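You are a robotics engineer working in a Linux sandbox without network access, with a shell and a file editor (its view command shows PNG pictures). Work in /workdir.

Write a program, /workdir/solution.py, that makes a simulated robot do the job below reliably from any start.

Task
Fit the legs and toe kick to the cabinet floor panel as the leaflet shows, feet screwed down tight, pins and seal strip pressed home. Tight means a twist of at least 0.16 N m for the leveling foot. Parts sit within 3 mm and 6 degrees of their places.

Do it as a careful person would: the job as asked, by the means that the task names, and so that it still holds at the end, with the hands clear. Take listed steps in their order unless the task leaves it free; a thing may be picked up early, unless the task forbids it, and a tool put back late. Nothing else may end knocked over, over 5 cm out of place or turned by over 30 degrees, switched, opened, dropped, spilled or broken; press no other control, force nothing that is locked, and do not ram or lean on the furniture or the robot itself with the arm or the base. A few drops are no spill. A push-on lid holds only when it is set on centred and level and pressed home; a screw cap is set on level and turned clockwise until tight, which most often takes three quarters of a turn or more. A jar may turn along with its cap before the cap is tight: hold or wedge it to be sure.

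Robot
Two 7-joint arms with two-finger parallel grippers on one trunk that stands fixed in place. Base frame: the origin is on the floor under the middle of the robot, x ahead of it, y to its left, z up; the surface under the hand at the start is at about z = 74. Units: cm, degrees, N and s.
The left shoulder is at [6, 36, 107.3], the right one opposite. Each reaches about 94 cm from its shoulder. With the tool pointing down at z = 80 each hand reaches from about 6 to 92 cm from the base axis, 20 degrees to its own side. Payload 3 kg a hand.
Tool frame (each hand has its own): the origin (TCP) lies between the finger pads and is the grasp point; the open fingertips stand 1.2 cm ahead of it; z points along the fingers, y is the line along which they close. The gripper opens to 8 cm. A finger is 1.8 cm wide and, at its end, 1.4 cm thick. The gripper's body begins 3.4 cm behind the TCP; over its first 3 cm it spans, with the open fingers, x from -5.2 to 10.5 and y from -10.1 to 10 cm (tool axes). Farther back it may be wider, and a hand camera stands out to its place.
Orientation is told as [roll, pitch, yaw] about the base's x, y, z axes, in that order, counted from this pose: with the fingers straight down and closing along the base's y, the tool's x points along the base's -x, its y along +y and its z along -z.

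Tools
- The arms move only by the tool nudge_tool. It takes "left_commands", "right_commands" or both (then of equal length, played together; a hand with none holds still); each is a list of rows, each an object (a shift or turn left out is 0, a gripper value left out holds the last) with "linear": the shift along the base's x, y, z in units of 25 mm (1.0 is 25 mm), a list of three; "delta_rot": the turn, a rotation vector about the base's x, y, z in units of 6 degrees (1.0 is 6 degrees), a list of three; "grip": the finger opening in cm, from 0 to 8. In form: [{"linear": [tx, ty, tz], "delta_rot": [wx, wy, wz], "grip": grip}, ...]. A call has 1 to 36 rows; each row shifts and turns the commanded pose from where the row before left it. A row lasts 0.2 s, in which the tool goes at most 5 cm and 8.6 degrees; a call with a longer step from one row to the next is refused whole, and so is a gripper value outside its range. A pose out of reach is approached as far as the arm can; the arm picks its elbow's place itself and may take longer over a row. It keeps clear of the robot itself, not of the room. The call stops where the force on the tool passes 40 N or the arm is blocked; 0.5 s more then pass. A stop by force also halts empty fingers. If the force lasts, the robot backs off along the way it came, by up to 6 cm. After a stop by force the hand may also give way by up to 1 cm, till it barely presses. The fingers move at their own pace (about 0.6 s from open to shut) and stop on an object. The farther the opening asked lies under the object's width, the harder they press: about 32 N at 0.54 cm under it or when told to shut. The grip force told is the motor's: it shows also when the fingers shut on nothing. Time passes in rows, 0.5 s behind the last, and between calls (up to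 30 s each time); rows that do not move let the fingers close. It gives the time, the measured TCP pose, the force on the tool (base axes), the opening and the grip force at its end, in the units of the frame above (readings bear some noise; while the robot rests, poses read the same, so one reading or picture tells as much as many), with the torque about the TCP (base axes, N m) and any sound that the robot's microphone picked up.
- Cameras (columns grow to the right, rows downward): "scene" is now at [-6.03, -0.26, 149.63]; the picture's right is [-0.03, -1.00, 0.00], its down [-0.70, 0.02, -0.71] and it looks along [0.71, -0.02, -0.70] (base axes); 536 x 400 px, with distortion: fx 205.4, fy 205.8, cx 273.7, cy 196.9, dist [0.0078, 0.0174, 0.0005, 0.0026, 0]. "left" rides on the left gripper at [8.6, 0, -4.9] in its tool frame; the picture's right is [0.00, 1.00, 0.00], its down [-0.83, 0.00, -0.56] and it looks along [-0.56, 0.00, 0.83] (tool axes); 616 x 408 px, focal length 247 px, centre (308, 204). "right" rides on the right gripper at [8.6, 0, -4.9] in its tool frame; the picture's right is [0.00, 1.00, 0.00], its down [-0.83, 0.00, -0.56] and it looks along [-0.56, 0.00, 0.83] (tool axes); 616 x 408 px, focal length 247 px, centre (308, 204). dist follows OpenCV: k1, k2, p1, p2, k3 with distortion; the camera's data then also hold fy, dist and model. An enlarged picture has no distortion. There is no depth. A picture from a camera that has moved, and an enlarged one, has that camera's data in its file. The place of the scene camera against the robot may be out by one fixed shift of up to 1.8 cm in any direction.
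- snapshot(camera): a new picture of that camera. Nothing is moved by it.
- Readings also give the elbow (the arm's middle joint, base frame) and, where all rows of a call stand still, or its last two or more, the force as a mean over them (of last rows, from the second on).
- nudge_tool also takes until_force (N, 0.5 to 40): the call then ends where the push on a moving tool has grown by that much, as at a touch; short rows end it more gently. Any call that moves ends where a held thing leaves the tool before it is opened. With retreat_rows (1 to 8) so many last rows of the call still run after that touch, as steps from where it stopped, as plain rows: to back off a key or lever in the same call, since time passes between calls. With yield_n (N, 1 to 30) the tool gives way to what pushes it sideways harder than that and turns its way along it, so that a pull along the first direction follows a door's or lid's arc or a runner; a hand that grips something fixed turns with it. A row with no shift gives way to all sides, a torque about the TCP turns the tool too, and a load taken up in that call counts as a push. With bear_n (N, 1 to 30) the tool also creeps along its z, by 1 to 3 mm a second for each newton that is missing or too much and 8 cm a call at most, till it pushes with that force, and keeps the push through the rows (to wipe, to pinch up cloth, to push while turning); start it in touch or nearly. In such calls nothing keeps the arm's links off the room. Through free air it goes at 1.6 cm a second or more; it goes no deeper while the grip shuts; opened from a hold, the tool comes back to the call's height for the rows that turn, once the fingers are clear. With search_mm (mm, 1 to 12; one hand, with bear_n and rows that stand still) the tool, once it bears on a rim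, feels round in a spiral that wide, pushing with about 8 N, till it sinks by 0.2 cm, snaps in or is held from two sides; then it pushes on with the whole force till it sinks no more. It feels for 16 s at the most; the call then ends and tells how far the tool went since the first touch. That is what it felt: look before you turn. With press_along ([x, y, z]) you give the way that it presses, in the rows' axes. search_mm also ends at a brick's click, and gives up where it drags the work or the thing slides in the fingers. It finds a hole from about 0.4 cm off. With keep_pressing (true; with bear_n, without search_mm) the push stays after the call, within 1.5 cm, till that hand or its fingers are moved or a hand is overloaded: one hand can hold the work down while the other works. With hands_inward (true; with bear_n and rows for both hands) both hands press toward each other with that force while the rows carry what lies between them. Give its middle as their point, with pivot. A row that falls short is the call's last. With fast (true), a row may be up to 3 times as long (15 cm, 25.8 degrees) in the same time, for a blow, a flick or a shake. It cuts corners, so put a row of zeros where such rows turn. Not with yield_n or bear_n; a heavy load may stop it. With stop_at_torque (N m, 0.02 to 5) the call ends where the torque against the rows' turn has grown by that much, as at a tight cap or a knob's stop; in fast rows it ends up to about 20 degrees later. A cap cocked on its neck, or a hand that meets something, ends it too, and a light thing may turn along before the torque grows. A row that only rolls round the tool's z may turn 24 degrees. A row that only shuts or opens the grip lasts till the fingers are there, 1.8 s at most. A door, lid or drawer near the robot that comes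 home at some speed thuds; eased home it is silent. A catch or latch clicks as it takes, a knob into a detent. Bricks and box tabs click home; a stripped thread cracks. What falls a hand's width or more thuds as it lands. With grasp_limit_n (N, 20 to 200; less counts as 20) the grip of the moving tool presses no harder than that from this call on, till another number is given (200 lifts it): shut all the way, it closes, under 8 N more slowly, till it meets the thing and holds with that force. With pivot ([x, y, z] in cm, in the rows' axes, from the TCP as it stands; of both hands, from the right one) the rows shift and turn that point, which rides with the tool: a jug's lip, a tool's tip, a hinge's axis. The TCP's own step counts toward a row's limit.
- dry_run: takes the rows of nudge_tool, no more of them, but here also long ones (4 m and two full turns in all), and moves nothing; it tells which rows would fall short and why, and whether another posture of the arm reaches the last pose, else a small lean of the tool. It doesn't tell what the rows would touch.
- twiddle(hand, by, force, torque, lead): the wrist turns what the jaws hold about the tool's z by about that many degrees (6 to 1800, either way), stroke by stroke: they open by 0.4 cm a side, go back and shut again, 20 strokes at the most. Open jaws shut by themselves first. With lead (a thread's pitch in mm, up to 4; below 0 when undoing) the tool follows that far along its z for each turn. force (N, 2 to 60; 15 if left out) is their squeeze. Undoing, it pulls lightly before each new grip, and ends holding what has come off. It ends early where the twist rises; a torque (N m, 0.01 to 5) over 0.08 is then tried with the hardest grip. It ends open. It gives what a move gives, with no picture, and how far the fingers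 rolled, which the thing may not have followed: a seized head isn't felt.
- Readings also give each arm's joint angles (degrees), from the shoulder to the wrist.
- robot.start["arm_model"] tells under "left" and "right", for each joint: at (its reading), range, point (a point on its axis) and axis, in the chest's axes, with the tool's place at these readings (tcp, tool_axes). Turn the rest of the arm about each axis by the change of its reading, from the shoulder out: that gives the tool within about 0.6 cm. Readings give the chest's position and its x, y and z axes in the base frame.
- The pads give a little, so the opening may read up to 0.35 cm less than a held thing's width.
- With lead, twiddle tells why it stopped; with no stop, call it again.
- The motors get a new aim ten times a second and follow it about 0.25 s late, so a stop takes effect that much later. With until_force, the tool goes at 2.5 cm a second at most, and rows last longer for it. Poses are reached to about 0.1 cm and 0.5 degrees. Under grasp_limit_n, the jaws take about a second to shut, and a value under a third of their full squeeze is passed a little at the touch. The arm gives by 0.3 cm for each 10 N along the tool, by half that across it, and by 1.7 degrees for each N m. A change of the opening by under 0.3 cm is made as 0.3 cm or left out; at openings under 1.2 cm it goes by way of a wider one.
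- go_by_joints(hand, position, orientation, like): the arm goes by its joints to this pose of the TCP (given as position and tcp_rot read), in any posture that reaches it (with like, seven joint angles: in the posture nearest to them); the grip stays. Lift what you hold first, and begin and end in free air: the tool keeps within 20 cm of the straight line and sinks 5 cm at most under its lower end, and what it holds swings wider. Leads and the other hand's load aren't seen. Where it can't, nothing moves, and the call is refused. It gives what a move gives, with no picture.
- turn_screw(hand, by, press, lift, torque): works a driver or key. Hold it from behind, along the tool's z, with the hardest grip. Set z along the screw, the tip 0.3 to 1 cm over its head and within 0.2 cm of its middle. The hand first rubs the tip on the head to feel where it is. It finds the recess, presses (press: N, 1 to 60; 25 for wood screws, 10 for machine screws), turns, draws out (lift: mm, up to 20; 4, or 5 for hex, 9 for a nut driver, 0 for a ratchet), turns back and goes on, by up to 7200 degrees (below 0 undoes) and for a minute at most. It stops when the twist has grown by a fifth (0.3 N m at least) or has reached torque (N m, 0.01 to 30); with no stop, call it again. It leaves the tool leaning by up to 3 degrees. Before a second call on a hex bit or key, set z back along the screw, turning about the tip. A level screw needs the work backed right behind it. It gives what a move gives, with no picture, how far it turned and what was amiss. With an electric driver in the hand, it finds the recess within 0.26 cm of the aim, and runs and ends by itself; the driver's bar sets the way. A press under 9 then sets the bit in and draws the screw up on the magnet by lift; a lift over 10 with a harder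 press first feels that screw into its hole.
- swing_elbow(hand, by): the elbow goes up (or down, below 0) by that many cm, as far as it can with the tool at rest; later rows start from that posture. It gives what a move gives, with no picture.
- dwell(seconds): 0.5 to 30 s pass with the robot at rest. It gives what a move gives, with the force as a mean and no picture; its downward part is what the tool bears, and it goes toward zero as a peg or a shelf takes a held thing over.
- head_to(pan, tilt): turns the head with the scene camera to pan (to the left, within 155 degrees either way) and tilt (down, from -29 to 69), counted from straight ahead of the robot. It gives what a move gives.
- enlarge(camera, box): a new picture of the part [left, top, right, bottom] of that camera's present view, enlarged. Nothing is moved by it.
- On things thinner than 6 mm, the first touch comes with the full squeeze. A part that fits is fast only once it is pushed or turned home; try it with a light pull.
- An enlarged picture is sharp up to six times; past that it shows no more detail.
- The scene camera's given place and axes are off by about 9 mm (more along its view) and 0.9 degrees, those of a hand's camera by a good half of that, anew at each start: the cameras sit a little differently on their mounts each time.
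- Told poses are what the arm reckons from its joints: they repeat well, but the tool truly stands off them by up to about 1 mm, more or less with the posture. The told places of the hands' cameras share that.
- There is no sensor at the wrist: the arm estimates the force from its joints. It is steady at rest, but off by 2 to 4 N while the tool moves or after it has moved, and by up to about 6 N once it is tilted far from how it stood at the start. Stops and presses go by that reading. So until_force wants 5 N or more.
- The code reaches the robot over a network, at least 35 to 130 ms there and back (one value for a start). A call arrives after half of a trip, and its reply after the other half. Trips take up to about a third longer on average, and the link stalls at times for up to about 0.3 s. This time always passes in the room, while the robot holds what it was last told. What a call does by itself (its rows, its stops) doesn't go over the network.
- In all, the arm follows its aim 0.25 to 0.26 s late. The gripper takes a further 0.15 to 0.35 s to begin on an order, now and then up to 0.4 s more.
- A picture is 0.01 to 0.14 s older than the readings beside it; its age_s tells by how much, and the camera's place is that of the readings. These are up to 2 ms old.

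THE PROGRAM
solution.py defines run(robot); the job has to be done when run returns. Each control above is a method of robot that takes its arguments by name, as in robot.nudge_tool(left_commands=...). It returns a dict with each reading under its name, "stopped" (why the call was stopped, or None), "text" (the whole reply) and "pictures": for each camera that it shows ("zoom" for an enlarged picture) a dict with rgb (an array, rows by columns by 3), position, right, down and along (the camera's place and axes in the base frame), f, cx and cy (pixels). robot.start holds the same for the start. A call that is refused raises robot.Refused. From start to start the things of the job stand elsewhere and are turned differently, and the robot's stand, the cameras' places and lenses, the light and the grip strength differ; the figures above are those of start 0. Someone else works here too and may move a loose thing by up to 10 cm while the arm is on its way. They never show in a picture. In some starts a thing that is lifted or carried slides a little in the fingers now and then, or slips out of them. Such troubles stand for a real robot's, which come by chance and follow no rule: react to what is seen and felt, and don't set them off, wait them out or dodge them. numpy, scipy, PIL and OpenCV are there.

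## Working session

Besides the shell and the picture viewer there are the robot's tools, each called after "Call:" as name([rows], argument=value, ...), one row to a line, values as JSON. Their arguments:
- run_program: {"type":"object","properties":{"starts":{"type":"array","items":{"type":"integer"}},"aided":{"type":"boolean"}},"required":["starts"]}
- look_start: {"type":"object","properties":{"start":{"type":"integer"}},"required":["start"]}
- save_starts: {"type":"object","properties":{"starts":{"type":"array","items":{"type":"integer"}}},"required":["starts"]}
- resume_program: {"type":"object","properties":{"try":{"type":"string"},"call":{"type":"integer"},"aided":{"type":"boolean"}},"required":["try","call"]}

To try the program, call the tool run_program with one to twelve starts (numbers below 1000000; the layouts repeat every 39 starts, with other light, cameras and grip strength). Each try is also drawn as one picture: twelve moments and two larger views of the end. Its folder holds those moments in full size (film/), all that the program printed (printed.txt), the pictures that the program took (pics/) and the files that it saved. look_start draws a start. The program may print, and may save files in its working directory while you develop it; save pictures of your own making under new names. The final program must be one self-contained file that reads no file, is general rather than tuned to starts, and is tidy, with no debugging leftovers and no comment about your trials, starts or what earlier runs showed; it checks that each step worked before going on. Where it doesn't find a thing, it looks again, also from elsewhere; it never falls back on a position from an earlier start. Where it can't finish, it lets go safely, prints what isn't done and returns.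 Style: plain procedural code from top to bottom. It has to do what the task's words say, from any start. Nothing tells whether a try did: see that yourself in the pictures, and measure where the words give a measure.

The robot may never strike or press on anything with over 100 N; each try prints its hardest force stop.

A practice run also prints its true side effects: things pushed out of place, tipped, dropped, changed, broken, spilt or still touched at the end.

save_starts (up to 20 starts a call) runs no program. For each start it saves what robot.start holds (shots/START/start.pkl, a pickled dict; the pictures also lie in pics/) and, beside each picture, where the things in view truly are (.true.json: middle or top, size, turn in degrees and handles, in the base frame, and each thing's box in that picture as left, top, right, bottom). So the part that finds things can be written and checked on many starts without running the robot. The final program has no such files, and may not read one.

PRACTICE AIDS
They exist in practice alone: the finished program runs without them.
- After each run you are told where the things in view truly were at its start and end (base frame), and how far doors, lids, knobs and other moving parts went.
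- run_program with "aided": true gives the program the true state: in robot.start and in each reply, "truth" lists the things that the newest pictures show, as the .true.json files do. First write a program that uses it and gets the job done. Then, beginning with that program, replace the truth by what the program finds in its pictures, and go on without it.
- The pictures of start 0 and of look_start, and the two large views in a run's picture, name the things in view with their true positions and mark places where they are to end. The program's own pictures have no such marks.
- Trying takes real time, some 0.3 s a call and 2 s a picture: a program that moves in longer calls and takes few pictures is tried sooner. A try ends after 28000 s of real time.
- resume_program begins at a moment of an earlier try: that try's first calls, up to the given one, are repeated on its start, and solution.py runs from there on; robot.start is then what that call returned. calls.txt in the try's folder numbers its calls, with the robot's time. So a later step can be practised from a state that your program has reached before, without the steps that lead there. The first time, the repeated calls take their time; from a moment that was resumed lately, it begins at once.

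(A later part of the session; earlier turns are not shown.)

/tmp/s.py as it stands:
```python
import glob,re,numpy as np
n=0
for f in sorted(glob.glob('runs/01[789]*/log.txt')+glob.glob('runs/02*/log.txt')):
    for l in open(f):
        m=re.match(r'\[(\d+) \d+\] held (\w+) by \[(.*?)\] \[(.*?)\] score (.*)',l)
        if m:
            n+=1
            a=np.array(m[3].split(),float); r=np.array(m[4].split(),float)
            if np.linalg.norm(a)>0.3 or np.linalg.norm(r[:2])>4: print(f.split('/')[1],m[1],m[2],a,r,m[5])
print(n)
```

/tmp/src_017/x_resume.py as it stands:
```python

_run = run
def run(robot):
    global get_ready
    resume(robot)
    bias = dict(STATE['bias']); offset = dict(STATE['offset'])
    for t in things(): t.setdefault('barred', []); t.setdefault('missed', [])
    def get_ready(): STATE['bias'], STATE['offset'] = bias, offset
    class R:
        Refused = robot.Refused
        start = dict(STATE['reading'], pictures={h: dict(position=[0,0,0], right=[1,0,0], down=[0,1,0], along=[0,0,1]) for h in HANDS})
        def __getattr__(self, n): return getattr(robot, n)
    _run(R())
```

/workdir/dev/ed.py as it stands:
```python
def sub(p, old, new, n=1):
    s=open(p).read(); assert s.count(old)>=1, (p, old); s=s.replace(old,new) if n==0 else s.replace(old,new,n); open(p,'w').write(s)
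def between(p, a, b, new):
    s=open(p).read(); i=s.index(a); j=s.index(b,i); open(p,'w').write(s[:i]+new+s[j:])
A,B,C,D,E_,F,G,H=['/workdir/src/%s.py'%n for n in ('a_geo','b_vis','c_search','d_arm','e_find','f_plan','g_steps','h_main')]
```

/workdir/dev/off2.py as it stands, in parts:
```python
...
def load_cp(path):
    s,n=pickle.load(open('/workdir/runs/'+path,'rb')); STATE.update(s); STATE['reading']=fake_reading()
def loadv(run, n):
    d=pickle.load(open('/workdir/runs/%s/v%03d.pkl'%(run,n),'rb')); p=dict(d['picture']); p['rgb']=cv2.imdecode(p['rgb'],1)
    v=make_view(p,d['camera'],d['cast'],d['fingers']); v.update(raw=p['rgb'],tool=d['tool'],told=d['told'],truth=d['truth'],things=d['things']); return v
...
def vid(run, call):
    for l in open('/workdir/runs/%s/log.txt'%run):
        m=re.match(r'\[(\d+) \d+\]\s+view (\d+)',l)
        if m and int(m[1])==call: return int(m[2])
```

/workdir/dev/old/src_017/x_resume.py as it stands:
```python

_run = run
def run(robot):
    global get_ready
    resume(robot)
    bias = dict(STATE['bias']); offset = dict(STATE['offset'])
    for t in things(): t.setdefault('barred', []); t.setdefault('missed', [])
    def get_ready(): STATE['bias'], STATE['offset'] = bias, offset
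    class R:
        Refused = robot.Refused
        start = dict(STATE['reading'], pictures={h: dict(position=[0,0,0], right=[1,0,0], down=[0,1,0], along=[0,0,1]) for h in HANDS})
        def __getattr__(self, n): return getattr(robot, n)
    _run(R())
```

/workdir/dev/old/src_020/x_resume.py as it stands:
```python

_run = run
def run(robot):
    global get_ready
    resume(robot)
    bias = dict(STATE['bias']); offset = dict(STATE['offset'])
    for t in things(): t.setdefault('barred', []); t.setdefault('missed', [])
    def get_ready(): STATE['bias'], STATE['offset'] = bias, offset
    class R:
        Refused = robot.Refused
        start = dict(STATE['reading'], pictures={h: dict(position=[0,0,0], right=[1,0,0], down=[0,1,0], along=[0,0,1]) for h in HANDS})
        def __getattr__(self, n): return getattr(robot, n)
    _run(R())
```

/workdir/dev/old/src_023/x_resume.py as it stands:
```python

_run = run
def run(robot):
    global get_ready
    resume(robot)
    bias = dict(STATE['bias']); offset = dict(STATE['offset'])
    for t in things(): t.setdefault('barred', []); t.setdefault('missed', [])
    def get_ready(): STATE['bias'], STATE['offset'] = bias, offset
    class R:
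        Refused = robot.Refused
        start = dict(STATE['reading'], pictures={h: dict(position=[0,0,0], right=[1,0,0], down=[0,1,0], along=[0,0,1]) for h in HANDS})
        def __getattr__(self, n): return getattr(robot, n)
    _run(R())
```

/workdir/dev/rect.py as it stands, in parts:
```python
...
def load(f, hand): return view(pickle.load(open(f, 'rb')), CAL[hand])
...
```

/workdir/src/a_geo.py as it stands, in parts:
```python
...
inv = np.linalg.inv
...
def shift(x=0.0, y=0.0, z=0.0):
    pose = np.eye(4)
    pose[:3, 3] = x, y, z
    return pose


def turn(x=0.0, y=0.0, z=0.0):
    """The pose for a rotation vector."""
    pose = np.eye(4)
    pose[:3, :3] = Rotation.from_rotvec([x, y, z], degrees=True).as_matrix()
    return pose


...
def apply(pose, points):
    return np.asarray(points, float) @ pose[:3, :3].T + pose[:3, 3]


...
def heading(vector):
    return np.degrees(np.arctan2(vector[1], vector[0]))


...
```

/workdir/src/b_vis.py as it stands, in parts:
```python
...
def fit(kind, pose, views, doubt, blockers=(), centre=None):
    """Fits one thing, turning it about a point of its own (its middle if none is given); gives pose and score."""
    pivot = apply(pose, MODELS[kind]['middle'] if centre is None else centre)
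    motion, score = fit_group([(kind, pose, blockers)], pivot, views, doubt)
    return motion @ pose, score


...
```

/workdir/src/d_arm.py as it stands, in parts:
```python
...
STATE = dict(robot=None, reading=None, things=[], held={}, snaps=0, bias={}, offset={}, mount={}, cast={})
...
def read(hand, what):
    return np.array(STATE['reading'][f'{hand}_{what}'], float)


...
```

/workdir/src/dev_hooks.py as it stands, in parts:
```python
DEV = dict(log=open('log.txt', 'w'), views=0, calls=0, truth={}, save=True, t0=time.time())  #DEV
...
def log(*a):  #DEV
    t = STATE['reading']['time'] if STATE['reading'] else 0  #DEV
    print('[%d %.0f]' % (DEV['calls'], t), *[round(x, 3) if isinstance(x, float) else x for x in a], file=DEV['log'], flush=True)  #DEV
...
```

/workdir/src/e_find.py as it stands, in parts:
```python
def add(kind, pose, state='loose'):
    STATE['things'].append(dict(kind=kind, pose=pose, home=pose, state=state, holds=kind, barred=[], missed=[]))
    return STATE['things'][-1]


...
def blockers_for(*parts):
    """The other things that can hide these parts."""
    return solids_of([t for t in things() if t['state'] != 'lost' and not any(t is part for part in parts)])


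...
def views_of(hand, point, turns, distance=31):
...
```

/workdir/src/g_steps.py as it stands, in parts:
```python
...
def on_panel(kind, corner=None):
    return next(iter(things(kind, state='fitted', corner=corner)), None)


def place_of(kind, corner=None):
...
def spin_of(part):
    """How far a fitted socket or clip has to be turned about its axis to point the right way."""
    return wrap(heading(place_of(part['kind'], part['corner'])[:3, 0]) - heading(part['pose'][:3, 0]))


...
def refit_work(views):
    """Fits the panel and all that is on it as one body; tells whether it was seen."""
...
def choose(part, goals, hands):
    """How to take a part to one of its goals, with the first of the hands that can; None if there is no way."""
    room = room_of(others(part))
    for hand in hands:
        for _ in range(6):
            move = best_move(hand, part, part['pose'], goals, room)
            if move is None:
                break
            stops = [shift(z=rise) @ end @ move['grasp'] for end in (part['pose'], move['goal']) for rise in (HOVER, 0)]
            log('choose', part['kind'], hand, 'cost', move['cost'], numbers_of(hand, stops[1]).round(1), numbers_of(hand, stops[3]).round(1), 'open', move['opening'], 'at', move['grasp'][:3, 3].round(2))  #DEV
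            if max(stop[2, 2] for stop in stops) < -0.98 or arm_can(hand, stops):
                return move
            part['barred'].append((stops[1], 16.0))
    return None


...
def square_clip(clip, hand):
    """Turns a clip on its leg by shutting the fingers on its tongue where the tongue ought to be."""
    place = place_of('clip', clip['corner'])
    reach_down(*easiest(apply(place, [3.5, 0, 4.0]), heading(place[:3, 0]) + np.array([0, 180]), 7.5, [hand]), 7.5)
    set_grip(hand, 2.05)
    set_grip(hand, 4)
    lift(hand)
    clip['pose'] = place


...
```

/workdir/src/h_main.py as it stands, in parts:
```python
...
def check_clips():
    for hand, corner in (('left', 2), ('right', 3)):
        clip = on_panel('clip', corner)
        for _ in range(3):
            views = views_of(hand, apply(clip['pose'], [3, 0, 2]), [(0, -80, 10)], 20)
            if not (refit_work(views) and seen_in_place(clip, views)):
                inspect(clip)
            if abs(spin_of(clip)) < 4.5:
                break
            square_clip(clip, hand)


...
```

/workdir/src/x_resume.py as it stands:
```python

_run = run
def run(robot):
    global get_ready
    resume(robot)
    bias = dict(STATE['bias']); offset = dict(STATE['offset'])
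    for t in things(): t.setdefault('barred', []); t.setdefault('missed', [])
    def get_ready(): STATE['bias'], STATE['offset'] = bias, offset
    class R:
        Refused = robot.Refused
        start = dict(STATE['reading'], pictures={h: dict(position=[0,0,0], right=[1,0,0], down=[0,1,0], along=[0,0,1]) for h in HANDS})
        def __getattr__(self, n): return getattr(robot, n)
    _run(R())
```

```bash
cd /workdir; cat > /tmp/e.py <<'E'
exec(open('/workdir/dev/ed.py').read())
sub(G, '''    """Turns a clip on its leg by shutting the fingers on its tongue where the tongue ought to be."""
    place = place_of('clip', clip['corner'])
''','''    """Turns a clip on its leg by shutting the fingers on its tongue where that ought to be, or on the way there."""
    place = clip['pose'] @ turn(z=np.clip(spin_of(clip), -35, 35))
''')
sub(H, '''        for _ in range(3):
            views = views_of(hand, apply(clip''', '''        for _ in range(6):
            views = views_of(hand, apply(clip''')
E
python3 /tmp/e.py; grep -hE 'in place (seal|board)' runs/024_start*/log.txt runs/023_start*/log.txt | cut -c1-170; cat > /tmp/t3.py <<'E'
import pickle,glob
for r in sorted(glob.glob('/workdir/runs/024_start*')):
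    for f in sorted(glob.glob(r+'/v*.pkl'))[-2:]:
        d=pickle.load(open(f,'rb'))
        print(f[-18:], [(t['name'],t['centre'],t['yaw']) for t in d['truth'] if 'seal' in t['name'] or 'board' in t['name'] or 'panel' in t['name']], len(d['truth']))
E
python3 /tmp/t3.py
```

```text
[433 1397] in place board None [ 0.1  -0.02  0.02] yaw 0.2 lean 0.4 score 0.78 ('toe kick board', [73.9, -0.3, 79.9], -91.0, 0, [75.8, 84.1])
[446 1432] in place board None [ 0.1  -0.03  0.09] yaw 0.1 lean 0.4 score 0.819 ('toe kick board', [73.9, -0.3, 79.9], -91.0, 0, [75.8, 84.1])
[471 1489] in place seal None [-0.01  0.06 -0.07] yaw 179.8 lean 0.3 score 0.784 ('toe kick board', [73.9, -0.1, 79.9], -91.0, 0, [75.8, 84.1])
[433 1297] in place board None [ 0.04  0.01 -0.06] yaw -0.1 lean 0.3 score 0.753 ('toe kick board', [74.0, -0.2, 79.9], -91.0, 0, [75.8, 84.1])
[460 1385] in place board None [ 0.09  0.04 -0.06] yaw 0.0 lean 0.3 score 0.768 ('toe kick board', [74.0, -0.2, 79.9], -91.0, 0, [75.8, 84.1])
[499 1481] in place seal None [-0.04  0.05  0.04] yaw -0.1 lean 0.3 score 0.71 ('toe kick board', [74.1, 0.0, 79.9], -91.0, 0, [75.8, 84.1])
[470 1552] in place board None [-0.03  0.02 -0.06] yaw -0.2 lean 0.1 score 0.764 ('toe kick board', [73.6, 0.3, 79.9], -89.0, 0, [75.8, 84.1])
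[482 1586] in place board None [-0.08  0.05  0.  ] yaw -0.3 lean 0.3 score 0.776 ('toe kick board', [73.6, 0.3, 79.9], -89.0, 0, [75.8, 84.1])
[507 1645] in place seal None [ 0.08 -0.01 -0.02] yaw -179.7 lean 0.6 score 0.749 ('toe kick board', [73.7, 0.3, 79.9], -89.0, 0, [75.8, 84.1])
[432 1352] in place board None [-0.08  0.03 -0.03] yaw -0.5 lean 0.3 score 0.73 ('toe kick board', [73.7, 0.2, 79.9], -90.0, 0, [75.8, 84.1])
[444 1386] in place board None [-0.02  0.06 -0.01] yaw -0.4 lean 0.1 score 0.769 ('toe kick board', [73.7, 0.2, 79.9], -90.0, 0, [75.8, 84.1])
[469 1445] in place seal None [ 0.01 -0.    0.03] yaw -180.0 lean 0.3 score 0.774 ('toe kick board', [73.7, 0.3, 79.9], -90.0, 0, [75.8, 84.1])
[373 1135] in place board None [-0.08  0.   -0.04] yaw -0.2 lean 0.4 score 0.788 None
[385 1169] in place board None [-0.11 -0.01  0.01] yaw -0.2 lean 0.6 score 0.821 None
[410 1228] in place seal None [ 0.05 -0.01 -0.01] yaw -179.9 lean 0.5 score 0.789 None
[369 1098] in place board None [ 0.06 -0.02 -0.02] yaw -0.0 lean 0.3 score 0.754 None
[382 1132] in place board None [-0.01 -0.04  0.06] yaw -0.3 lean 0.2 score 0.728 None
[407 1190] in place seal None [ 0.03 -0.   -0.05] yaw -180.0 lean 0.5 score 0.764 None
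[711 1823] in place board None [ 0.01  0.03 -0.02] yaw 0.0 lean 0.0 score 0.767 None
[723 1855] in place board None [0.01 0.02 0.14] yaw -0.1 lean 0.3 score 0.758 None
[762 1952] in place seal None [ 0.07  0.05 -0.12] yaw -179.8 lean 0.5 score 0.682 None
[374 1121] in place board None [-0.09 -0.   -0.05] yaw -0.3 lean 0.2 score 0.701 None
[386 1154] in place board None [-0.02  0.01 -0.14] yaw 0.2 lean 0.5 score 0.751 None
[411 1214] in place seal None [-0.04  0.01  0.12] yaw 179.8 lean 0.1 score 0.684 None
[385 1179] in place board None [-0.05  0.02 -0.06] yaw -0.1 lean 0.2 score 0.792 None
[397 1212] in place board None [ 0.07  0.05 -0.13] yaw 0.4 lean 0.5 score 0.787 None
[422 1272] in place seal None [-0.05  0.    0.15] yaw -180.0 lean 0.1 score 0.767 None
[366 1099] in place board None [-0.    0.01 -0.13] yaw -0.2 lean 0.1 score 0.822 None
[378 1132] in place board None [-0.02  0.05  0.02] yaw -0.3 lean 0.3 score 0.817 None
[417 1230] in place seal None [ 0.08  0.   -0.04] yaw -179.7 lean 0.6 score 0.837 None
[449 1339] in place board None [ 0.02 -0.04 -0.09] yaw 0.0 lean 0.3 score 0.754 None
[470 1417] in place board None [-0.04 -0.06 -0.07] yaw -0.1 lean 0.4 score 0.787 None
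[509 1515] in place seal None [ 0.04 -0.05 -0.01] yaw -180.0 lean 0.1 score 0.766 None
[372 1095] in place board None [-0.02 -0.01 -0.08] yaw -0.2 lean 0.2 score 0.75 None
[384 1128] in place board None [-0.01 -0.02 -0.1 ] yaw -0.1 lean 0.4 score 0.779 None
[423 1228] in place seal None [ 0.01 -0.02  0.05] yaw 180.0 lean 0.3 score 0.738 None
[369 1124] in place board None [ 0.01 -0.02  0.05] yaw 0.1 lean 0.1 score 0.771 None
[381 1158] in place board None [-0.05 -0.04  0.15] yaw -0.1 lean 0.2 score 0.807 None
[406 1218] in place seal None [ 0.08 -0.02 -0.07] yaw -179.7 lean 0.5 score 0.778 None
_start104/v100.pkl [('cabinet floor panel', [62.4, -0.1, 74.9], -90.0), ('toe kick board', [73.9, -0.1, 79.9], -91.0)] 16
_start104/v101.pkl [('cabinet floor panel', [62.4, -0.1, 74.9], -90.0), ('toe kick board', [73.9, -0.1, 79.9], -91.0)] 16
_start130/v104.pkl [('cabinet floor panel', [62.7, -0.2, 74.9], -90.0), ('toe kick board', [74.1, 0.0, 79.9], -91.0)] 16
_start130/v105.pkl [('cabinet floor panel', [62.7, -0.2, 74.9], -90.0), ('toe kick board', [74.1, 0.0, 79.9], -91.0)] 16
4_start26/v110.pkl [('cabinet floor panel', [62.3, 0.0, 74.9], -89.0), ('toe kick board', [73.7, 0.3, 79.9], -89.0)] 16
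4_start26/v111.pkl [('cabinet floor panel', [62.3, 0.0, 74.9], -89.0), ('toe kick board', [73.7, 0.3, 79.9], -89.0)] 16
4_start65/v100.pkl [('cabinet floor panel', [62.4, 0.1, 74.9], -90.0), ('toe kick board', [73.7, 0.3, 79.9], -90.0)] 16
4_start65/v101.pkl [('cabinet floor panel', [62.4, 0.1, 74.9], -90.0), ('toe kick board', [73.7, 0.3, 79.9], -90.0)] 16
```

```bash
cd /workdir; ls runs/024_start130 | grep -v '^v[0-9]\|^cp_'; cat > /tmp/t3.py <<'E'
exec(open('/workdir/dev/off2.py').read())
DEV['log']=open('/dev/null','w')
def true_off(T):
    legs=np.array([t['centre'][:2] for t in T if t['name']=='cabinet leg']); b=[t for t in T if t['name']=='toe kick board']
    if len(legs)<4 or not b: return None
    far,near=legs[legs[:,0]>62],legs[legs[:,0]<62]
    side=legs[legs[:,1]>0].mean(0)-legs[legs[:,1]<0].mean(0); fw=far.mean(0)-near.mean(0)
    yaw=(heading(fw)*17+(heading(side)-90)*22.4)/39.4
    d=np.array(b[0]['centre'][:2])-legs.mean(0); c,s=np.cos(np.radians(yaw)),np.sin(np.radians(yaw))
    return round(-s*d[0]+c*d[1],2)
for r in sorted(glob.glob('/workdir/runs/02[34]_start*')+glob.glob('/workdir/runs/019_start*')):
    run=os.path.basename(r); L=open(r+'/log.txt').read()
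    if 'in place seal' not in L: continue
    out=[]
    cps=sorted(glob.glob(r+'/cp_sealNone_*.pkl')); load_cp(run+'/'+os.path.basename(cps[-1]))
    for key in ('in place board','in place seal'):
        c=int(re.findall(r'\[(\d+) \d+\] '+key,L)[0 if 'board' in key else -1]); n=vid(run,c)
        views=[loadv(run,n-1),loadv(run,n)]
        sealed='seal' in key
        STATE['things']=[t for t in STATE['things'] if t['kind']!='seal']
        board=on_panel('board'); board['state']='x'
        refit_work(views); board['state']='fitted'
        place=place_of('board')
        if sealed: add('seal',place@shift(z=7.4),'fitted')
        pose,score=fit('board',place,views,[0.15,0.15,0.2,0.5,0.5,0.5],blockers_for(board),(0,0,0))
        out+=[round((inv(place)@pose)[1,3],2), true_off(views[1]['truth']) if views[1]['truth'] else None]
    print(run,out)
E
python3 /tmp/t3.py
```

```text
calls.txt
film
film.png
log.txt
pics
printed.txt
solution.py
019_start12 [np.float64(-0.07), np.float64(-0.01), np.float64(-0.11), np.float64(-0.01)]
019_start13 [np.float64(-0.07), np.float64(0.02), np.float64(-0.15), np.float64(-0.08)]
019_start15 [np.float64(-0.11), np.float64(-0.01), np.float64(-0.04), np.float64(0.09)]
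019_start19 [np.float64(0.02), np.float64(0.06), np.float64(0.06), np.float64(0.06)]
019_start3 [np.float64(0.01), np.float64(0.1), np.float64(0.05), np.float64(0.1)]
019_start39 [np.float64(0.01), np.float64(0.07), np.float64(0.01), np.float64(0.07)]
019_start40 [np.float64(-0.07), np.float64(-0.08), np.float64(-0.1), np.float64(-0.08)]
019_start45 [np.float64(-0.1), np.float64(0.0), np.float64(-0.12), np.float64(-0.01)]
019_start50 [np.float64(0.02), np.float64(0.03), np.float64(0.03), np.float64(0.03)]
019_start7 [np.float64(-0.03), np.float64(0.03), np.float64(-0.1), np.float64(-0.07)]
019_start8 [np.float64(0.09), np.float64(0.09), np.float64(0.1), np.float64(0.1)]
019_start9 [np.float64(0.01), np.float64(0.06), np.float64(0.05), np.float64(0.06)]
023_start120 [np.float64(-0.02), None, np.float64(-0.03), None]
023_start125 [np.float64(-0.04), None, np.float64(-0.04), None]
023_start130 [np.float64(0.06), None, np.float64(0.06), None]
023_start20 [np.float64(-0.03), None, np.float64(0.03), None]
023_start21 [np.float64(0.03), None, np.float64(0.04), None]
023_start22 [np.float64(-0.0), None, np.float64(0.04), None]
023_start23 [np.float64(-0.14), None, np.float64(-0.13), None]
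023_start24 [np.float64(-0.07), None, np.float64(-0.08), None]
023_start25 [np.float64(-0.03), None, np.float64(-0.03), None]
024_start104 [np.float64(-0.07), np.float64(-0.02), np.float64(0.1), np.float64(0.18)]
024_start130 [np.float64(0.03), np.float64(0.05), np.float64(0.13), np.float64(0.25)]
024_start26 [np.float64(0.05), np.float64(0.16), np.float64(0.05), np.float64(0.16)]
024_start65 [np.float64(0.06), np.float64(0.09), np.float64(0.07), np.float64(0.19)]
```

```bash
cd /workdir; ls; wc -l src/*.py; ls tries 2>/dev/null | tail -20; cat dev/build.py
```

```text
dev
pics
runs
shots
solution.py
src
start0
   203 src/a_geo.py
   219 src/b_vis.py
    96 src/c_search.py
   315 src/d_arm.py
    34 src/dev_hooks.py
   148 src/e_find.py
   116 src/f_plan.py
   714 src/g_steps.py
    98 src/h_main.py
    38 src/x_drop.py
    22 src/x_end.py
    13 src/x_resume.py
    35 src/x_seal.py
    15 src/x_spin.py
    33 src/x_test1.py
    84 src/x_test2.py
    40 src/x_test3.py
  2223 total
import sys, re, os, base64
# usage: build.py main_file [final] [resume=runs/xxx/cp_name.pkl]
order = ['a_geo', 'b_vis', 'c_search', 'd_arm', 'e_find', 'f_plan', 'g_steps']
text = ''.join(open('/workdir/src/%s.py' % n).read() for n in order)
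final = 'final' in sys.argv
if not final: text += open('/workdir/src/dev_hooks.py').read()
for n in sys.argv[1:]:
    if n.startswith('resume='):
        import pickle
        data = open('/workdir/' + n[7:], 'rb').read(); print('resume at call', pickle.loads(data)[1])
        text += '\nRESUME = %r\n' % base64.b64encode(data).decode() + open('/workdir/src/x_resume.py').read()
    elif n != 'final': text += open('/workdir/src/%s.py' % n).read()
if final: text = ''.join(l for l in text.splitlines(True) if not l.rstrip().endswith('#DEV'))
open('/workdir/solution.py', 'w').write(text)
compile(text, 'solution.py', 'exec'); print(len(text.splitlines()), 'lines')
```

```bash
cd /workdir; cat src/g_steps.py | head -450
```

```text
# ---------------------------------------------------------------- where the parts belong

# For each kind: the hand that fits it, how far above its place it first meets its mate, and the heights above
# its place at which the fingers may let it go.
FITTING = dict(socket=('left', 1.1, [0]), pin=('left', 1.8, [0.45, 0.95]), leg=('left', 1.6, [0]),
               clip=('right', 5.5, [0.8, 1.3, 2.0]), foot=('right', 2.0, [0]), board=('right', 2.05, [0]),
               seal=('right', 0.9, [0]))
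MATES = dict(socket='panel', pin='socket', leg='socket', clip='leg', foot='leg', board='clip', seal='board')


def panel():
    return things('panel')[0]


def move_panel(pose):
    """Takes note that the panel, with all that is on it, now lies at this pose."""
    change = pose @ inv(panel()['pose'])
    for thing in [panel(), *things(state='fitted')]:
        thing['pose'] = change @ thing['pose']


def on_panel(kind, corner=None):
    return next(iter(things(kind, state='fitted', corner=corner)), None)


def place_of(kind, corner=None):
    base = panel()['pose']
    if kind == 'seal':
        return level_pose(on_panel('board')['pose']) @ shift(z=7.4)
    if kind == 'board':
        return base @ shift(11.53)
    x, y = BIG_HOLES[corner]
    if kind == 'clip':
        return base @ shift(x, y, 2.2)
    offsets = dict(socket=shift(), pin=shift(TAB, 0, 0.5), leg=shift(z=0.5), foot=shift(z=7.7))
    return base @ shift(x, y) @ turn(z=-90 * np.sign(y)) @ offsets[kind]


def spin_of(part):
    """How far a fitted socket or clip has to be turned about its axis to point the right way."""
    return wrap(heading(place_of(part['kind'], part['corner'])[:3, 0]) - heading(part['pose'][:3, 0]))


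# ---------------------------------------------------------------- keeping track of the parts

def refit(thing, views, doubt):
    """Fits a known thing to views anew; tells whether it was seen at its place."""
    pose, score = fit(thing['kind'], thing['pose'], views, doubt, blockers_for(thing))
    log('refit', thing['kind'], 'by', (pose[:3, 3] - thing['pose'][:3, 3]), rotation_of(pose @ inv(thing['pose'])).round(1), 'score', score)  #DEV
    seen = score > 0.35 and norm(pose[:3, 3] - thing['pose'][:3, 3]) < 0.6
    if seen:
        thing['pose'] = pose
    return seen


def refit_work(views):
    """Fits the panel and all that is on it as one body; tells whether it was seen."""
    group = [(t['kind'], t['pose'], blockers_for(t)) for t in [panel(), *things(state='fitted')]]
    pivot = panel()['pose'][:3, 3]
    starts = [(shift(x), [0.7, 0.7, 0.07, 0, 0, 2.0]) for x in (0, -1.1, 1.1)]
    motion, score = refit_group(group, pivot, views, [0.2, 0.2, 0.07, 0, 0, 0.7], starts)
    log('refit work by', apply(motion, pivot) - pivot, rotation_of(motion).round(1), 'score', score)  #DEV
    if score > 0.33:
        move_panel(level_pose(motion @ panel()['pose']))
    return score > 0.33


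def find_work(hand):
    """Looks for the panel afresh."""
    for yaw in (0, -50, 40):
        views = views_of(hand, np.array([68, 0, TABLE + 2]), [(0, yaw, 0)], 34)
        pose, score = search_panel(views[0])
        if score > 0.35:
            move_panel(shift(z=TABLE + 1.8 - pose[2, 3]) @ level_pose(pose))
            if refit_work(views):
                return
    raise RuntimeError('the panel was not found again')


def refit_held(hand, views):
    """Measures how the held part sits in the fingers. It slides most readily downward, and turns between the pads."""
    part, pose = STATE['held'][hand], tool(hand)
    sideways, pads = unit(np.cross(pose[:3, 1], UP)), apply(pose, [0, 0, 0.5])
    if part['kind'] in LONG:
        doubt, enough = np.array([0.25, 0.15, 0.2, 0.5, 1.0, 0.7]), 0.6
        changes = [shift(*slide * sideways) for slide in np.arange(-10, 10.1, 0.8)]
    else:
        doubt, enough = np.array([0.04, 0.03, 0.15, 0.3, 0.6, 2.0]), 0.52
        changes = [about(pads, np.r_[0, 0, 0, angle * pose[:3, 1]]) for angle in range(-36, 37, 9)]
    motion, score = refit_group([(part['kind'], part['pose'], blockers_for(part))], pads, views, doubt,
                                [(np.eye(4), 4 * doubt), *((change, 1.5 * doubt) for change in changes)], enough,
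                                np.c_[sideways, pose[:3, 1], np.cross(sideways, pose[:3, 1])])
    log('held', part['kind'], 'by', apply(inv(pose) @ motion, pose[:3, 3]), rotation_of(inv(pose) @ motion @ pose).round(1), 'score', score)  #DEV
    if score > 0.25:
        part['pose'] = motion @ part['pose']
        part['grip'] = inv(pose) @ part['pose']


def seen_in_place(part, views):
    """Whether a fitted part is seen fully down in its place. Notes how a socket or clip has spun there."""
    kind, place = part['kind'], part['pose']
    doubt = [0.15, 0.15, 0.2, 0.5, 0.5, 0.5] if kind in LONG else [0.04, 0.04, 0.2, 0.2, 0.2, 2.5]
    spins = kind in ('socket', 'clip')
    pose, score = (fit if kind == 'leg' else fit_closely)(kind, place, views, doubt, blockers_for(part), (0, 0, 0))
    error = inv(place_of(kind, part['corner'])) @ pose
    log('in place', kind, part['corner'], desc(error), 'score', score, truth_of(part))  #DEV
    if score < 0.3 or abs(error[2, 3]) > 0.38 or norm(error[:2, 3]) > 0.3 or lean_of(error) > 4:
        return False
    if spins or kind in LONG:
        part['pose'] = place @ turn(z=heading((inv(place) @ pose)[:3, 0])) if spins else level_pose(pose)
    return True


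def search_round(part, views, centre, reach):
    """The best pose and score for a lost part near a point, among all the ways in which it can have come to lie."""
    kind, last = part['kind'], part['pose']
    model, heights, blockers = MODELS[kind], room_of(others(part, *things('leaflet')), [0])[0], blockers_for(part)
    twins = [t for t in others(part) if t['kind'] == kind]
    doubt = np.array([0.3, 0.3, 0.2, *[min(16 / model['radius'], 6)] * 3])
    lying = [turn(z=yaw) @ pose for pose in (resting(kind, down) for down in DOWNS[kind])
             for yaw in yaws_of(kind, pose, np.clip(70 / model['radius'], 3, 20))]

    def square(point, half):
        return point[0] - half, point[0] + half, point[1] - half, point[1] + half

    def rating(pose, score):
        gap, middle = clearance(pose, model['skin'], heights), apply(pose, model['middle'])
        unlikely = gap > 0.5 or (gap < -0.6 and lean_of(pose) > 20)
        impossible = gap > 1.5 or middle[0] < 47 or apply(pose, model['corners'])[:, 2].min() < TABLE - 0.6
        shown = edge_weight(kind, pose, views, blockers) / (edge_weight(kind, pose, views, ()) + 10)
        return (score - 0.3 * max(0.6 - shown, 0) - 0.08 * unlikely - impossible
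                - 0.05 * sum(norm(middle - miss) < 0.8 for miss in part['missed']))

    def best(fitter, poses, count, doubt=doubt):
        fits = [fitter(kind, pose, views, doubt, blockers) for pose in poses if not overlaps(kind, pose, twins)]
        unlike = []
        for pose, score in sorted(((pose, rating(pose, score)) for pose, score in fits), key=lambda f: -f[1]):
            if not overlaps(kind, pose, twins) and all(norm((pose - other)[:3, 2:]) > 0.4 for other, _ in unlike):
                unlike.append((pose, score))
        return unlike[:count]

    trials = [shift(z=-drop) @ last for drop in np.arange(0, middle_of(part)[2] - TABLE, 0.5)]
    trials += guesses(kind, views, square(centre, reach), [shift(*-middle_of(part)[:2]) @ t for t in trials], 12)
    fits = best(fit, trials + guesses(kind, views, square(centre, reach), lying, 60, heights), 5)
    log('stage one', [(desc(p), round(float(s), 2)) for p, s in fits[:2]])  #DEV
    if not fits:
        return None, 0.0
    for middle in [apply(pose, model['middle']) for pose, _ in fits[:1 if fits[0][1] > 0.6 else 3]]:
        levels = [shift(z=middle[2] + rise - apply(pose, model['middle'])[2]) @ pose
                  for rise in np.arange(-1.5, 1.6, 0.5) for pose in lying]
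        fits += best(fit, guesses(kind, views, square(middle, 1.5), levels, 24), 4)
    fits = best(fit_closely, [pose for pose, _ in best(fit, [pose for pose, _ in fits], 4)], 4, 0.5 * doubt)
    log('search', kind, len(trials), [(desc(p), round(float(s), 2)) for p, s in fits])  #DEV
    rivals = [f for f in fits if overlaps(kind, f[0], [dict(part, pose=fits[0][0], state='loose')])]
    pose, score = most_telling(kind, rivals or fits[:1], views, blockers, fits[0][1] / 2)
    return right_way_round(pose, views, blockers) if kind == 'board' else pose, score


def find_again(part):
    """Looks for a part that was dropped or moved: first round its last place, then all over the bench."""
    last, best, swing = middle_of(part), (None, 0.0), -35 * (len(part['missed']) % 3)
    spots = sorted(product((60, 82), (-31, 0, 31)), key=lambda spot: norm(spot - last[:2]))
    enough = 0.43 if MODELS[part['kind']]['colour'] in ('red', 'yellow') else 0.5
    for index, spot in enumerate([last[:2], *spots, last[:2]]):
        hand = 'left' if spot[1] + 8 * SIDE[FITTING[part['kind']][0]] > 0 else 'right'
        turns = [(0, 0), (-75, 10), (50, 0)] if index < 7 else [(-35, 20), (-110, 25), (20, -20)]
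        views = views_of(hand, np.r_[spot, TABLE + 2], [(0, yaw + swing, pitch) for yaw, pitch in turns],
                         25 if index % 7 == 0 else 31)
        refit_work(views)
        best = max(best, search_round(part, views, spot, 13 if index % 7 == 0 else 18), key=lambda f: f[1])
        if best[1] > max(enough - 0.02 * index, 0.38):
            part.update(pose=best[0], state='loose', strayed=True)
            log('found again', part['kind'], desc(part['pose']), best[1], truth_of(part))  #DEV
            return
    raise RuntimeError(f"the {part['kind']} was not found again")


# ---------------------------------------------------------------- taking a part and letting it go

def reach_down(hand, pose, opening):
    make_way(hand)
    travel(hand, shift(z=HOVER) @ pose, opening)
    step_to(hand, pose, 0.7, until_force=10)


def lift(hand):
    glide(hand, shift(z=HOVER) @ tool(hand), 1.5)


def choose(part, goals, hands):
    """How to take a part to one of its goals, with the first of the hands that can; None if there is no way."""
    room = room_of(others(part))
    for hand in hands:
        for _ in range(6):
            move = best_move(hand, part, part['pose'], goals, room)
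            if move is None:
                break
            stops = [shift(z=rise) @ end @ move['grasp'] for end in (part['pose'], move['goal']) for rise in (HOVER, 0)]
            log('choose', part['kind'], hand, 'cost', move['cost'], numbers_of(hand, stops[1]).round(1), numbers_of(hand, stops[3]).round(1), 'open', move['opening'], 'at', move['grasp'][:3, 3].round(2))  #DEV
            if max(stop[2, 2] for stop in stops) < -0.98 or arm_can(hand, stops):
                return move
            part['barred'].append((stops[1], 16.0))
    return None


def take(part, move):
    """Looks at a part from just above and, if it lies where it was, takes it and lifts it."""
    hand, kind, planned = move['hand'], part['kind'], part['pose'] @ move['grasp']
    part['barred'].append((planned, 0.7))
    make_way(hand)
    travel(hand, shift(z=HOVER) @ planned, move['opening'])
    turning = np.clip(12 / MODELS[kind]['radius'], 1.2, 3)
    height, leaning = (0.1, turning / 2) if part.get('strayed') else (0.04, turning / 12)
    if not refit(part, [look(hand)], [0.22, 0.22, height, leaning, leaning, turning]):
        part.update(state='lost', missed=[*part['missed'], middle_of(part)])
        raise RuntimeError(f'the {kind} is not where it was')
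    target = part['pose'] @ move['grasp']
    if wrist_state(hand, target)[0] < 0.1:
        target[:3, :3] = planned[:3, :3]
    if not any(step_to(hand, shift(z=rise) @ target, pace, until_force=force)
               for rise, pace, force in ((1.6, 1.0, 12), (0, 0.5, 10))):
        settle(hand, target, 0.3)
    width = set_grip(hand, 0) if norm((tool(hand) - target)[:3, 3]) < 0.45 else 0
    if not -0.45 < width - move['width'] < 0.25:
        set_grip(hand, move['opening'])
        lift(hand)
        part.update(state='lost', missed=[*part['missed'], middle_of(part)])
        raise RuntimeError(f'the {kind} did not come to lie between the fingers')
    grip = inv(tool(hand)) @ part['pose']
    grip[1, 3] -= (grip @ move['grasp'])[1, 3]
    part.update(grip=grip, width=width, origin=part['pose'], state='held', snaps=STATE['snaps'], adopted=False)
    STATE['held'][hand] = part
    glide(hand, shift(z=2.5) @ tool(hand), 0.8)


def holding_at(hand, pose, height=0.0):
    """The tool's pose with the held part so far above a pose."""
    return shift(z=height) @ pose @ inv(STATE['held'][hand]['grip'])


def height_over(hand, pose):
    return tool(hand)[2, 3] - holding_at(hand, pose)[2, 3]


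def let_go(hand, **features):
    part = STATE['held'].pop(hand)
    part.update({'pose': tool(hand) @ part['grip'], 'hand': hand, **features})
    if read(hand, 'opening') < part['width'] + 0.6:
        set_grip(hand, part['width'] + 0.9)
    lift(hand)


def space_map(heights, level):
    """For each cell, how far it is to the nearest thing that stands higher than a level."""
    return CELL * cv2.distanceTransform((heights < level + 0.25).astype(np.uint8), cv2.DIST_L2, 5)


def free_spots(part):
    """The places on the panel and the bench that have the most room round them."""
    heights, rated = room_of(others(part), [0])[0], []
    for level in (TABLE, panel()['pose'][2, 3]):
        space = space_map(level + abs(heights - level), level)
        for point in np.mgrid[59:80:1.5, -45:46:1.5, level:level + 1].reshape(3, -1).T:
            rated.append((min(space[cells_of(point)], 8) - norm(point[:2] - [65, 0]) / 40, point))
    spots = []
    for _, point in sorted(rated, key=lambda r: -r[0]):
        if len(spots) < 3 and all(norm(point - spot) > 6 for spot in spots):
            spots.append(point)
    return spots


def places_to_rest(part, poses):
    """Free places (cost, pose) for a part that is to lie in one of these ways; the more upright the better."""
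    places = [(0.2 * k + lean_of(pose) / 25, shift(*spot) @ turn(z=yaw) @ pose)
              for k, spot in enumerate(free_spots(part)) for pose in poses for yaw in range(0, 360, 30)]
    if part['kind'] == 'seal':
        places += [(-1.0, part['home'] @ turn(z=yaw) @ pose) for pose in poses for yaw in (0, 180)]
    heights = room_of(others(part), [0])[0]
    return [(cost, pose) for cost, pose in places if clearance(pose, MODELS[part['kind']]['skin'], heights) > -0.3]


def set_down(hand, goal):
    travel(hand, holding_at(hand, goal, 2.5))
    step_to(hand, holding_at(hand, goal, -0.4), 0.3, until_force=7)
    let_go(hand, state='lost')


def put_aside(hand):
    """Sets the held part down where there is room; the board or a pin goes back to where it was taken."""
    part = STATE['held'][hand]
    glide(hand, shift(z=2) @ tool(hand), 1.0, until_force=15)
    if part['kind'] in ('board', 'pin'):
        return set_down(hand, part['origin'])
    down = np.round(part['grip'][2, :3]) * [1, 0, 1] if part['kind'] == 'seal' else -(tool(hand) @ part['grip'])[2, :3]
    costs, goals = zip(*places_to_rest(part, [resting(part['kind'], down)]))
    tools = np.array([holding_at(hand, goal) for goal in goals])
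    swings = abs(wrist_state(hand, tools)[1] - read(hand, 'joint angles')[6]) / 200
    set_down(hand, goals[np.argmin(costs + swings + hindrance(hand, tools, part['width'] + 0.8, room_of(others())))])


def first_move(part, places, goals, hands):
    """A move to one of the places, if possible one from which the part can go on to a goal."""
    room, first = room_of(others(part)), None
    for _ in range(6):
        move = choose(part, places, hands) if places else None
        if move is None:
            break
        if any(best_move(hand, part, move['goal'], goals, room) for hand in hands):
            return move
        first = first or move
        places = [(cost, pose) for cost, pose in places if norm(pose - move['goal']) > 1.2]
    return first


ATTITUDES = np.array([posture([0, 0, 0], yaw, lean * axis)
                      for yaw in range(0, 360, 15) for lean, axis in [(0, UP), *product((15, 30, 45), ANY[::3])]])


def ways_to_touch(part, points, direction):
    """Openings, heights and tool poses that put the shut fingers behind a part, or one finger into a clip's ring."""
    middle, floor, top = middle_of(part), points[:, 2].min(), points[:, 2].max()
    tips = apply_each(ATTITUDES, np.vstack(finger_pieces(0)[::2]))
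    behind = middle + np.outer(((points - middle) @ direction).min() - 0.5 - (tips @ direction).max(1), direction)
    ways = [(0, rise, behind, tips) for rise in (0.2, 0.6 * (top - floor))]
    if part['kind'] == 'clip' and lean_of(part['pose']) < 10:
        ways += [(8, 0.3, part['pose'][:3, 3] - ATTITUDES[:, :3, :3] @ [0, 4.72 * side, 0.8],
                  apply_each(ATTITUDES, finger)) for side, finger in zip((-1, 1), finger_pieces(8)[::2])]
    for opening, rise, positions, tips in ways:
        poses = ATTITUDES.copy()
        poses[:, :3, 3] = np.c_[positions[:, :2], floor + rise - tips[..., 2].min(1)]
        yield opening, rise, poses


def ways_to_shove(part, hands):
    """Pushes that a part is free to follow: their cost, the hand, its opening, its first pose and the shift."""
    middle, points = middle_of(part), apply(part['pose'], MODELS[part['kind']]['skin'])
    core, room = points - 0.4 * unit((points - middle) * [1, 1, 0]), room_of(others(part), (0, *MARGINS))
    around = np.maximum(room[1:], room_of([part], MARGINS[:1]))
    space = sum(np.minimum(space_map(room[0], points[:, 2].min() + height), 4 + height) for height in (0.3, 4))
    for hand, direction in product(hands, ANY[::2]):
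        for opening, rise, starts in ways_to_touch(part, points, direction):
            costs = hindrance(hand, starts, opening, room[1:] if opening else around)
            least = slant(starts) + penalties(part, starts) + rise
            for length in range(1, 11):
                slide, end, free = shift(*length * direction), middle + length * direction, costs < 9
                if not free.any() or end[0] < 55 or clearance(slide, core, room[0]) < -0.4:
                    break
                costs[free] = np.maximum(costs[free], hindrance(hand, slide @ starts[free], opening, room[1:]))
                if costs.min() < 9 and length % 2 == 0:
                    best, gain = np.argmin(costs + least), space[cells_of(end)] / 2 - max(end[0] - 84, 0)
                    yield costs[best] + least[best] + length / 20 - gain, hand, opening, starts[best], slide


def shove(part, goals, hands):
    """Pushes a part that no hand can take nearer or toward more room, if possible to where it can go on to a goal."""
    ways, room = sorted(ways_to_shove(part, hands), key=lambda way: way[0]), room_of(others(part))
    if not ways or part['kind'] == 'board':
        part.update(state='lost', missed=[*part['missed'], middle_of(part)])
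        raise RuntimeError(f"the {part['kind']} lies where no hand can get at it")
    useful = (way for way in ways[:80] if any(best_move(h, part, way[4] @ part['pose'], goals, room) for h in hands))
    _, hand, opening, start, slide = next(useful, ways[0])
    log('shove', part['kind'], hand, opening, numbers_of(hand, start).round(1), slide[:3, 3])  #DEV
    part['barred'].append((start, 1.0))
    reach_down(hand, start, opening)
    step_to(hand, slide @ start, 0.5, until_force=10)
    lift(hand)
    part.update(state='lost', pose=slide @ part['pose'])


def turn_over(part, goals, hands):
    """Lays a part that cannot go straight to a goal nearer to upright, or else where there is more room."""
    kind, lean, down = part['kind'], lean_of(part['pose']), -part['pose'][2, :3]
    poses = [shift(z=0.7 * (less > 0)) @ resting(kind, apply(turn(z=heading(down) + side) @ turn(y=-less), -UP))
             for less in LEANS[kind] if less < lean - 10 for side in range(0, 360, 90 if lean > 150 else 360)]
    better, roomier = places_to_rest(part, poses), places_to_rest(part, [resting(kind, down)])
    move = first_move(part, better, goals, hands) or first_move(part, roomier, goals + better, hands)
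    if move is None:
        return shove(part, roomier or goals, hands)
    take(part, move)
    set_down(move['hand'], move['goal'])


def roll_of(seal):
    """How far round the held seal the hand is from the seal's back, in quarter turns."""
    return round(heading([-seal['grip'][2, 2], seal['grip'][2, 0]]) / 90)


def hand_over(giver):
    """Passes the seal to the other hand, which takes its free end a quarter turn nearer to its back."""
    seal, taker = STATE['held'][giver], OTHER[giver]
    end, roll = np.sign(inv(seal['grip'])[1, 3]), 90 * roll_of(seal)
    new_roll = roll - 90 * np.sign(roll)
    pose = shift(60, 0, 97) @ turn(y=-10) @ turn(z=0 if end == SIDE[giver] else 180) @ turn(y=(roll + new_roll) / 2)
    travel(giver, holding_at(giver, pose))
    grasp = shift(0, -9 * end, 0.6) @ turn(y=-new_roll) @ posture([0, 0, 0.85], 90 * end)
    width, target = 1.2 if new_roll % 180 else 2.1, tool(giver) @ seal['grip'] @ grasp
    travel(taker, target @ shift(z=-5), 5.5)
    refit_held(giver, [look(taker)])
    step_to(taker, seal['pose'] @ grasp, 0.8, until_force=10)
    if not -0.45 < set_grip(taker, 0) - width < 0.4:
        set_grip(taker, 5.5)
        glide(taker, target @ shift(z=-5))
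        raise RuntimeError('the seal could not be passed to the other hand')
    STATE['held'] = {taker: seal}
    seal.update(grip=inv(grasp), width=width)
    set_grip(giver, 5.5)
    glide(giver, tool(giver) @ shift(z=-6))
    withdraw(giver)
    return taker


def right_seal(seal, hands):
    """Takes a seal that has rolled over or lies hemmed in by one end, and lays it upright where it first lay."""
    seal['holds'] = 'seal end'
    places = places_to_rest(seal, [resting('seal', np.round(-seal['pose'][2, :3] * [1, 0, 1]))])
    move = choose(seal, places, hands)
    if move is None:
        return shove(seal, places, hands)
    take(seal, move)
    hand = move['hand']
    while hand == 'left' or roll_of(seal):
        hand = hand_over(hand)
    put_aside(hand)


# ---------------------------------------------------------------- setting a part in its place

def views_along(hand):
    """Views of the toe kick from one end and from aslant, by the hand that is free."""
    point, views = apply(place_of('board'), [-0.8, 7 * SIDE[hand], 6]), []
    for yaw, pitch in ((-45, -22), (-90, -24)):
        travel(hand, viewpoint(hand, point, yaw * SIDE[hand], pitch, 29), 8)
        views.append(look(hand))
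    return views


def line_up(hand, corner, yaw):
    """Holds the part just over its place, measures both, and gives the pose that it is to go to."""
    kind = STATE['held'][hand]['kind']

    def goal():
        place = place_of(kind, corner)
        if kind == 'pin':
            place[:3, 3] = apply(on_panel('socket', corner)['pose'], [TAB, 0, 0.5])
        return place @ turn(z=yaw)

    aside = shift(0.7 * (kind == 'board'))
    travel(hand, holding_at(hand, goal() @ aside, FITTING[kind][1] + (0.9 if kind in LONG else 1.8)))
```

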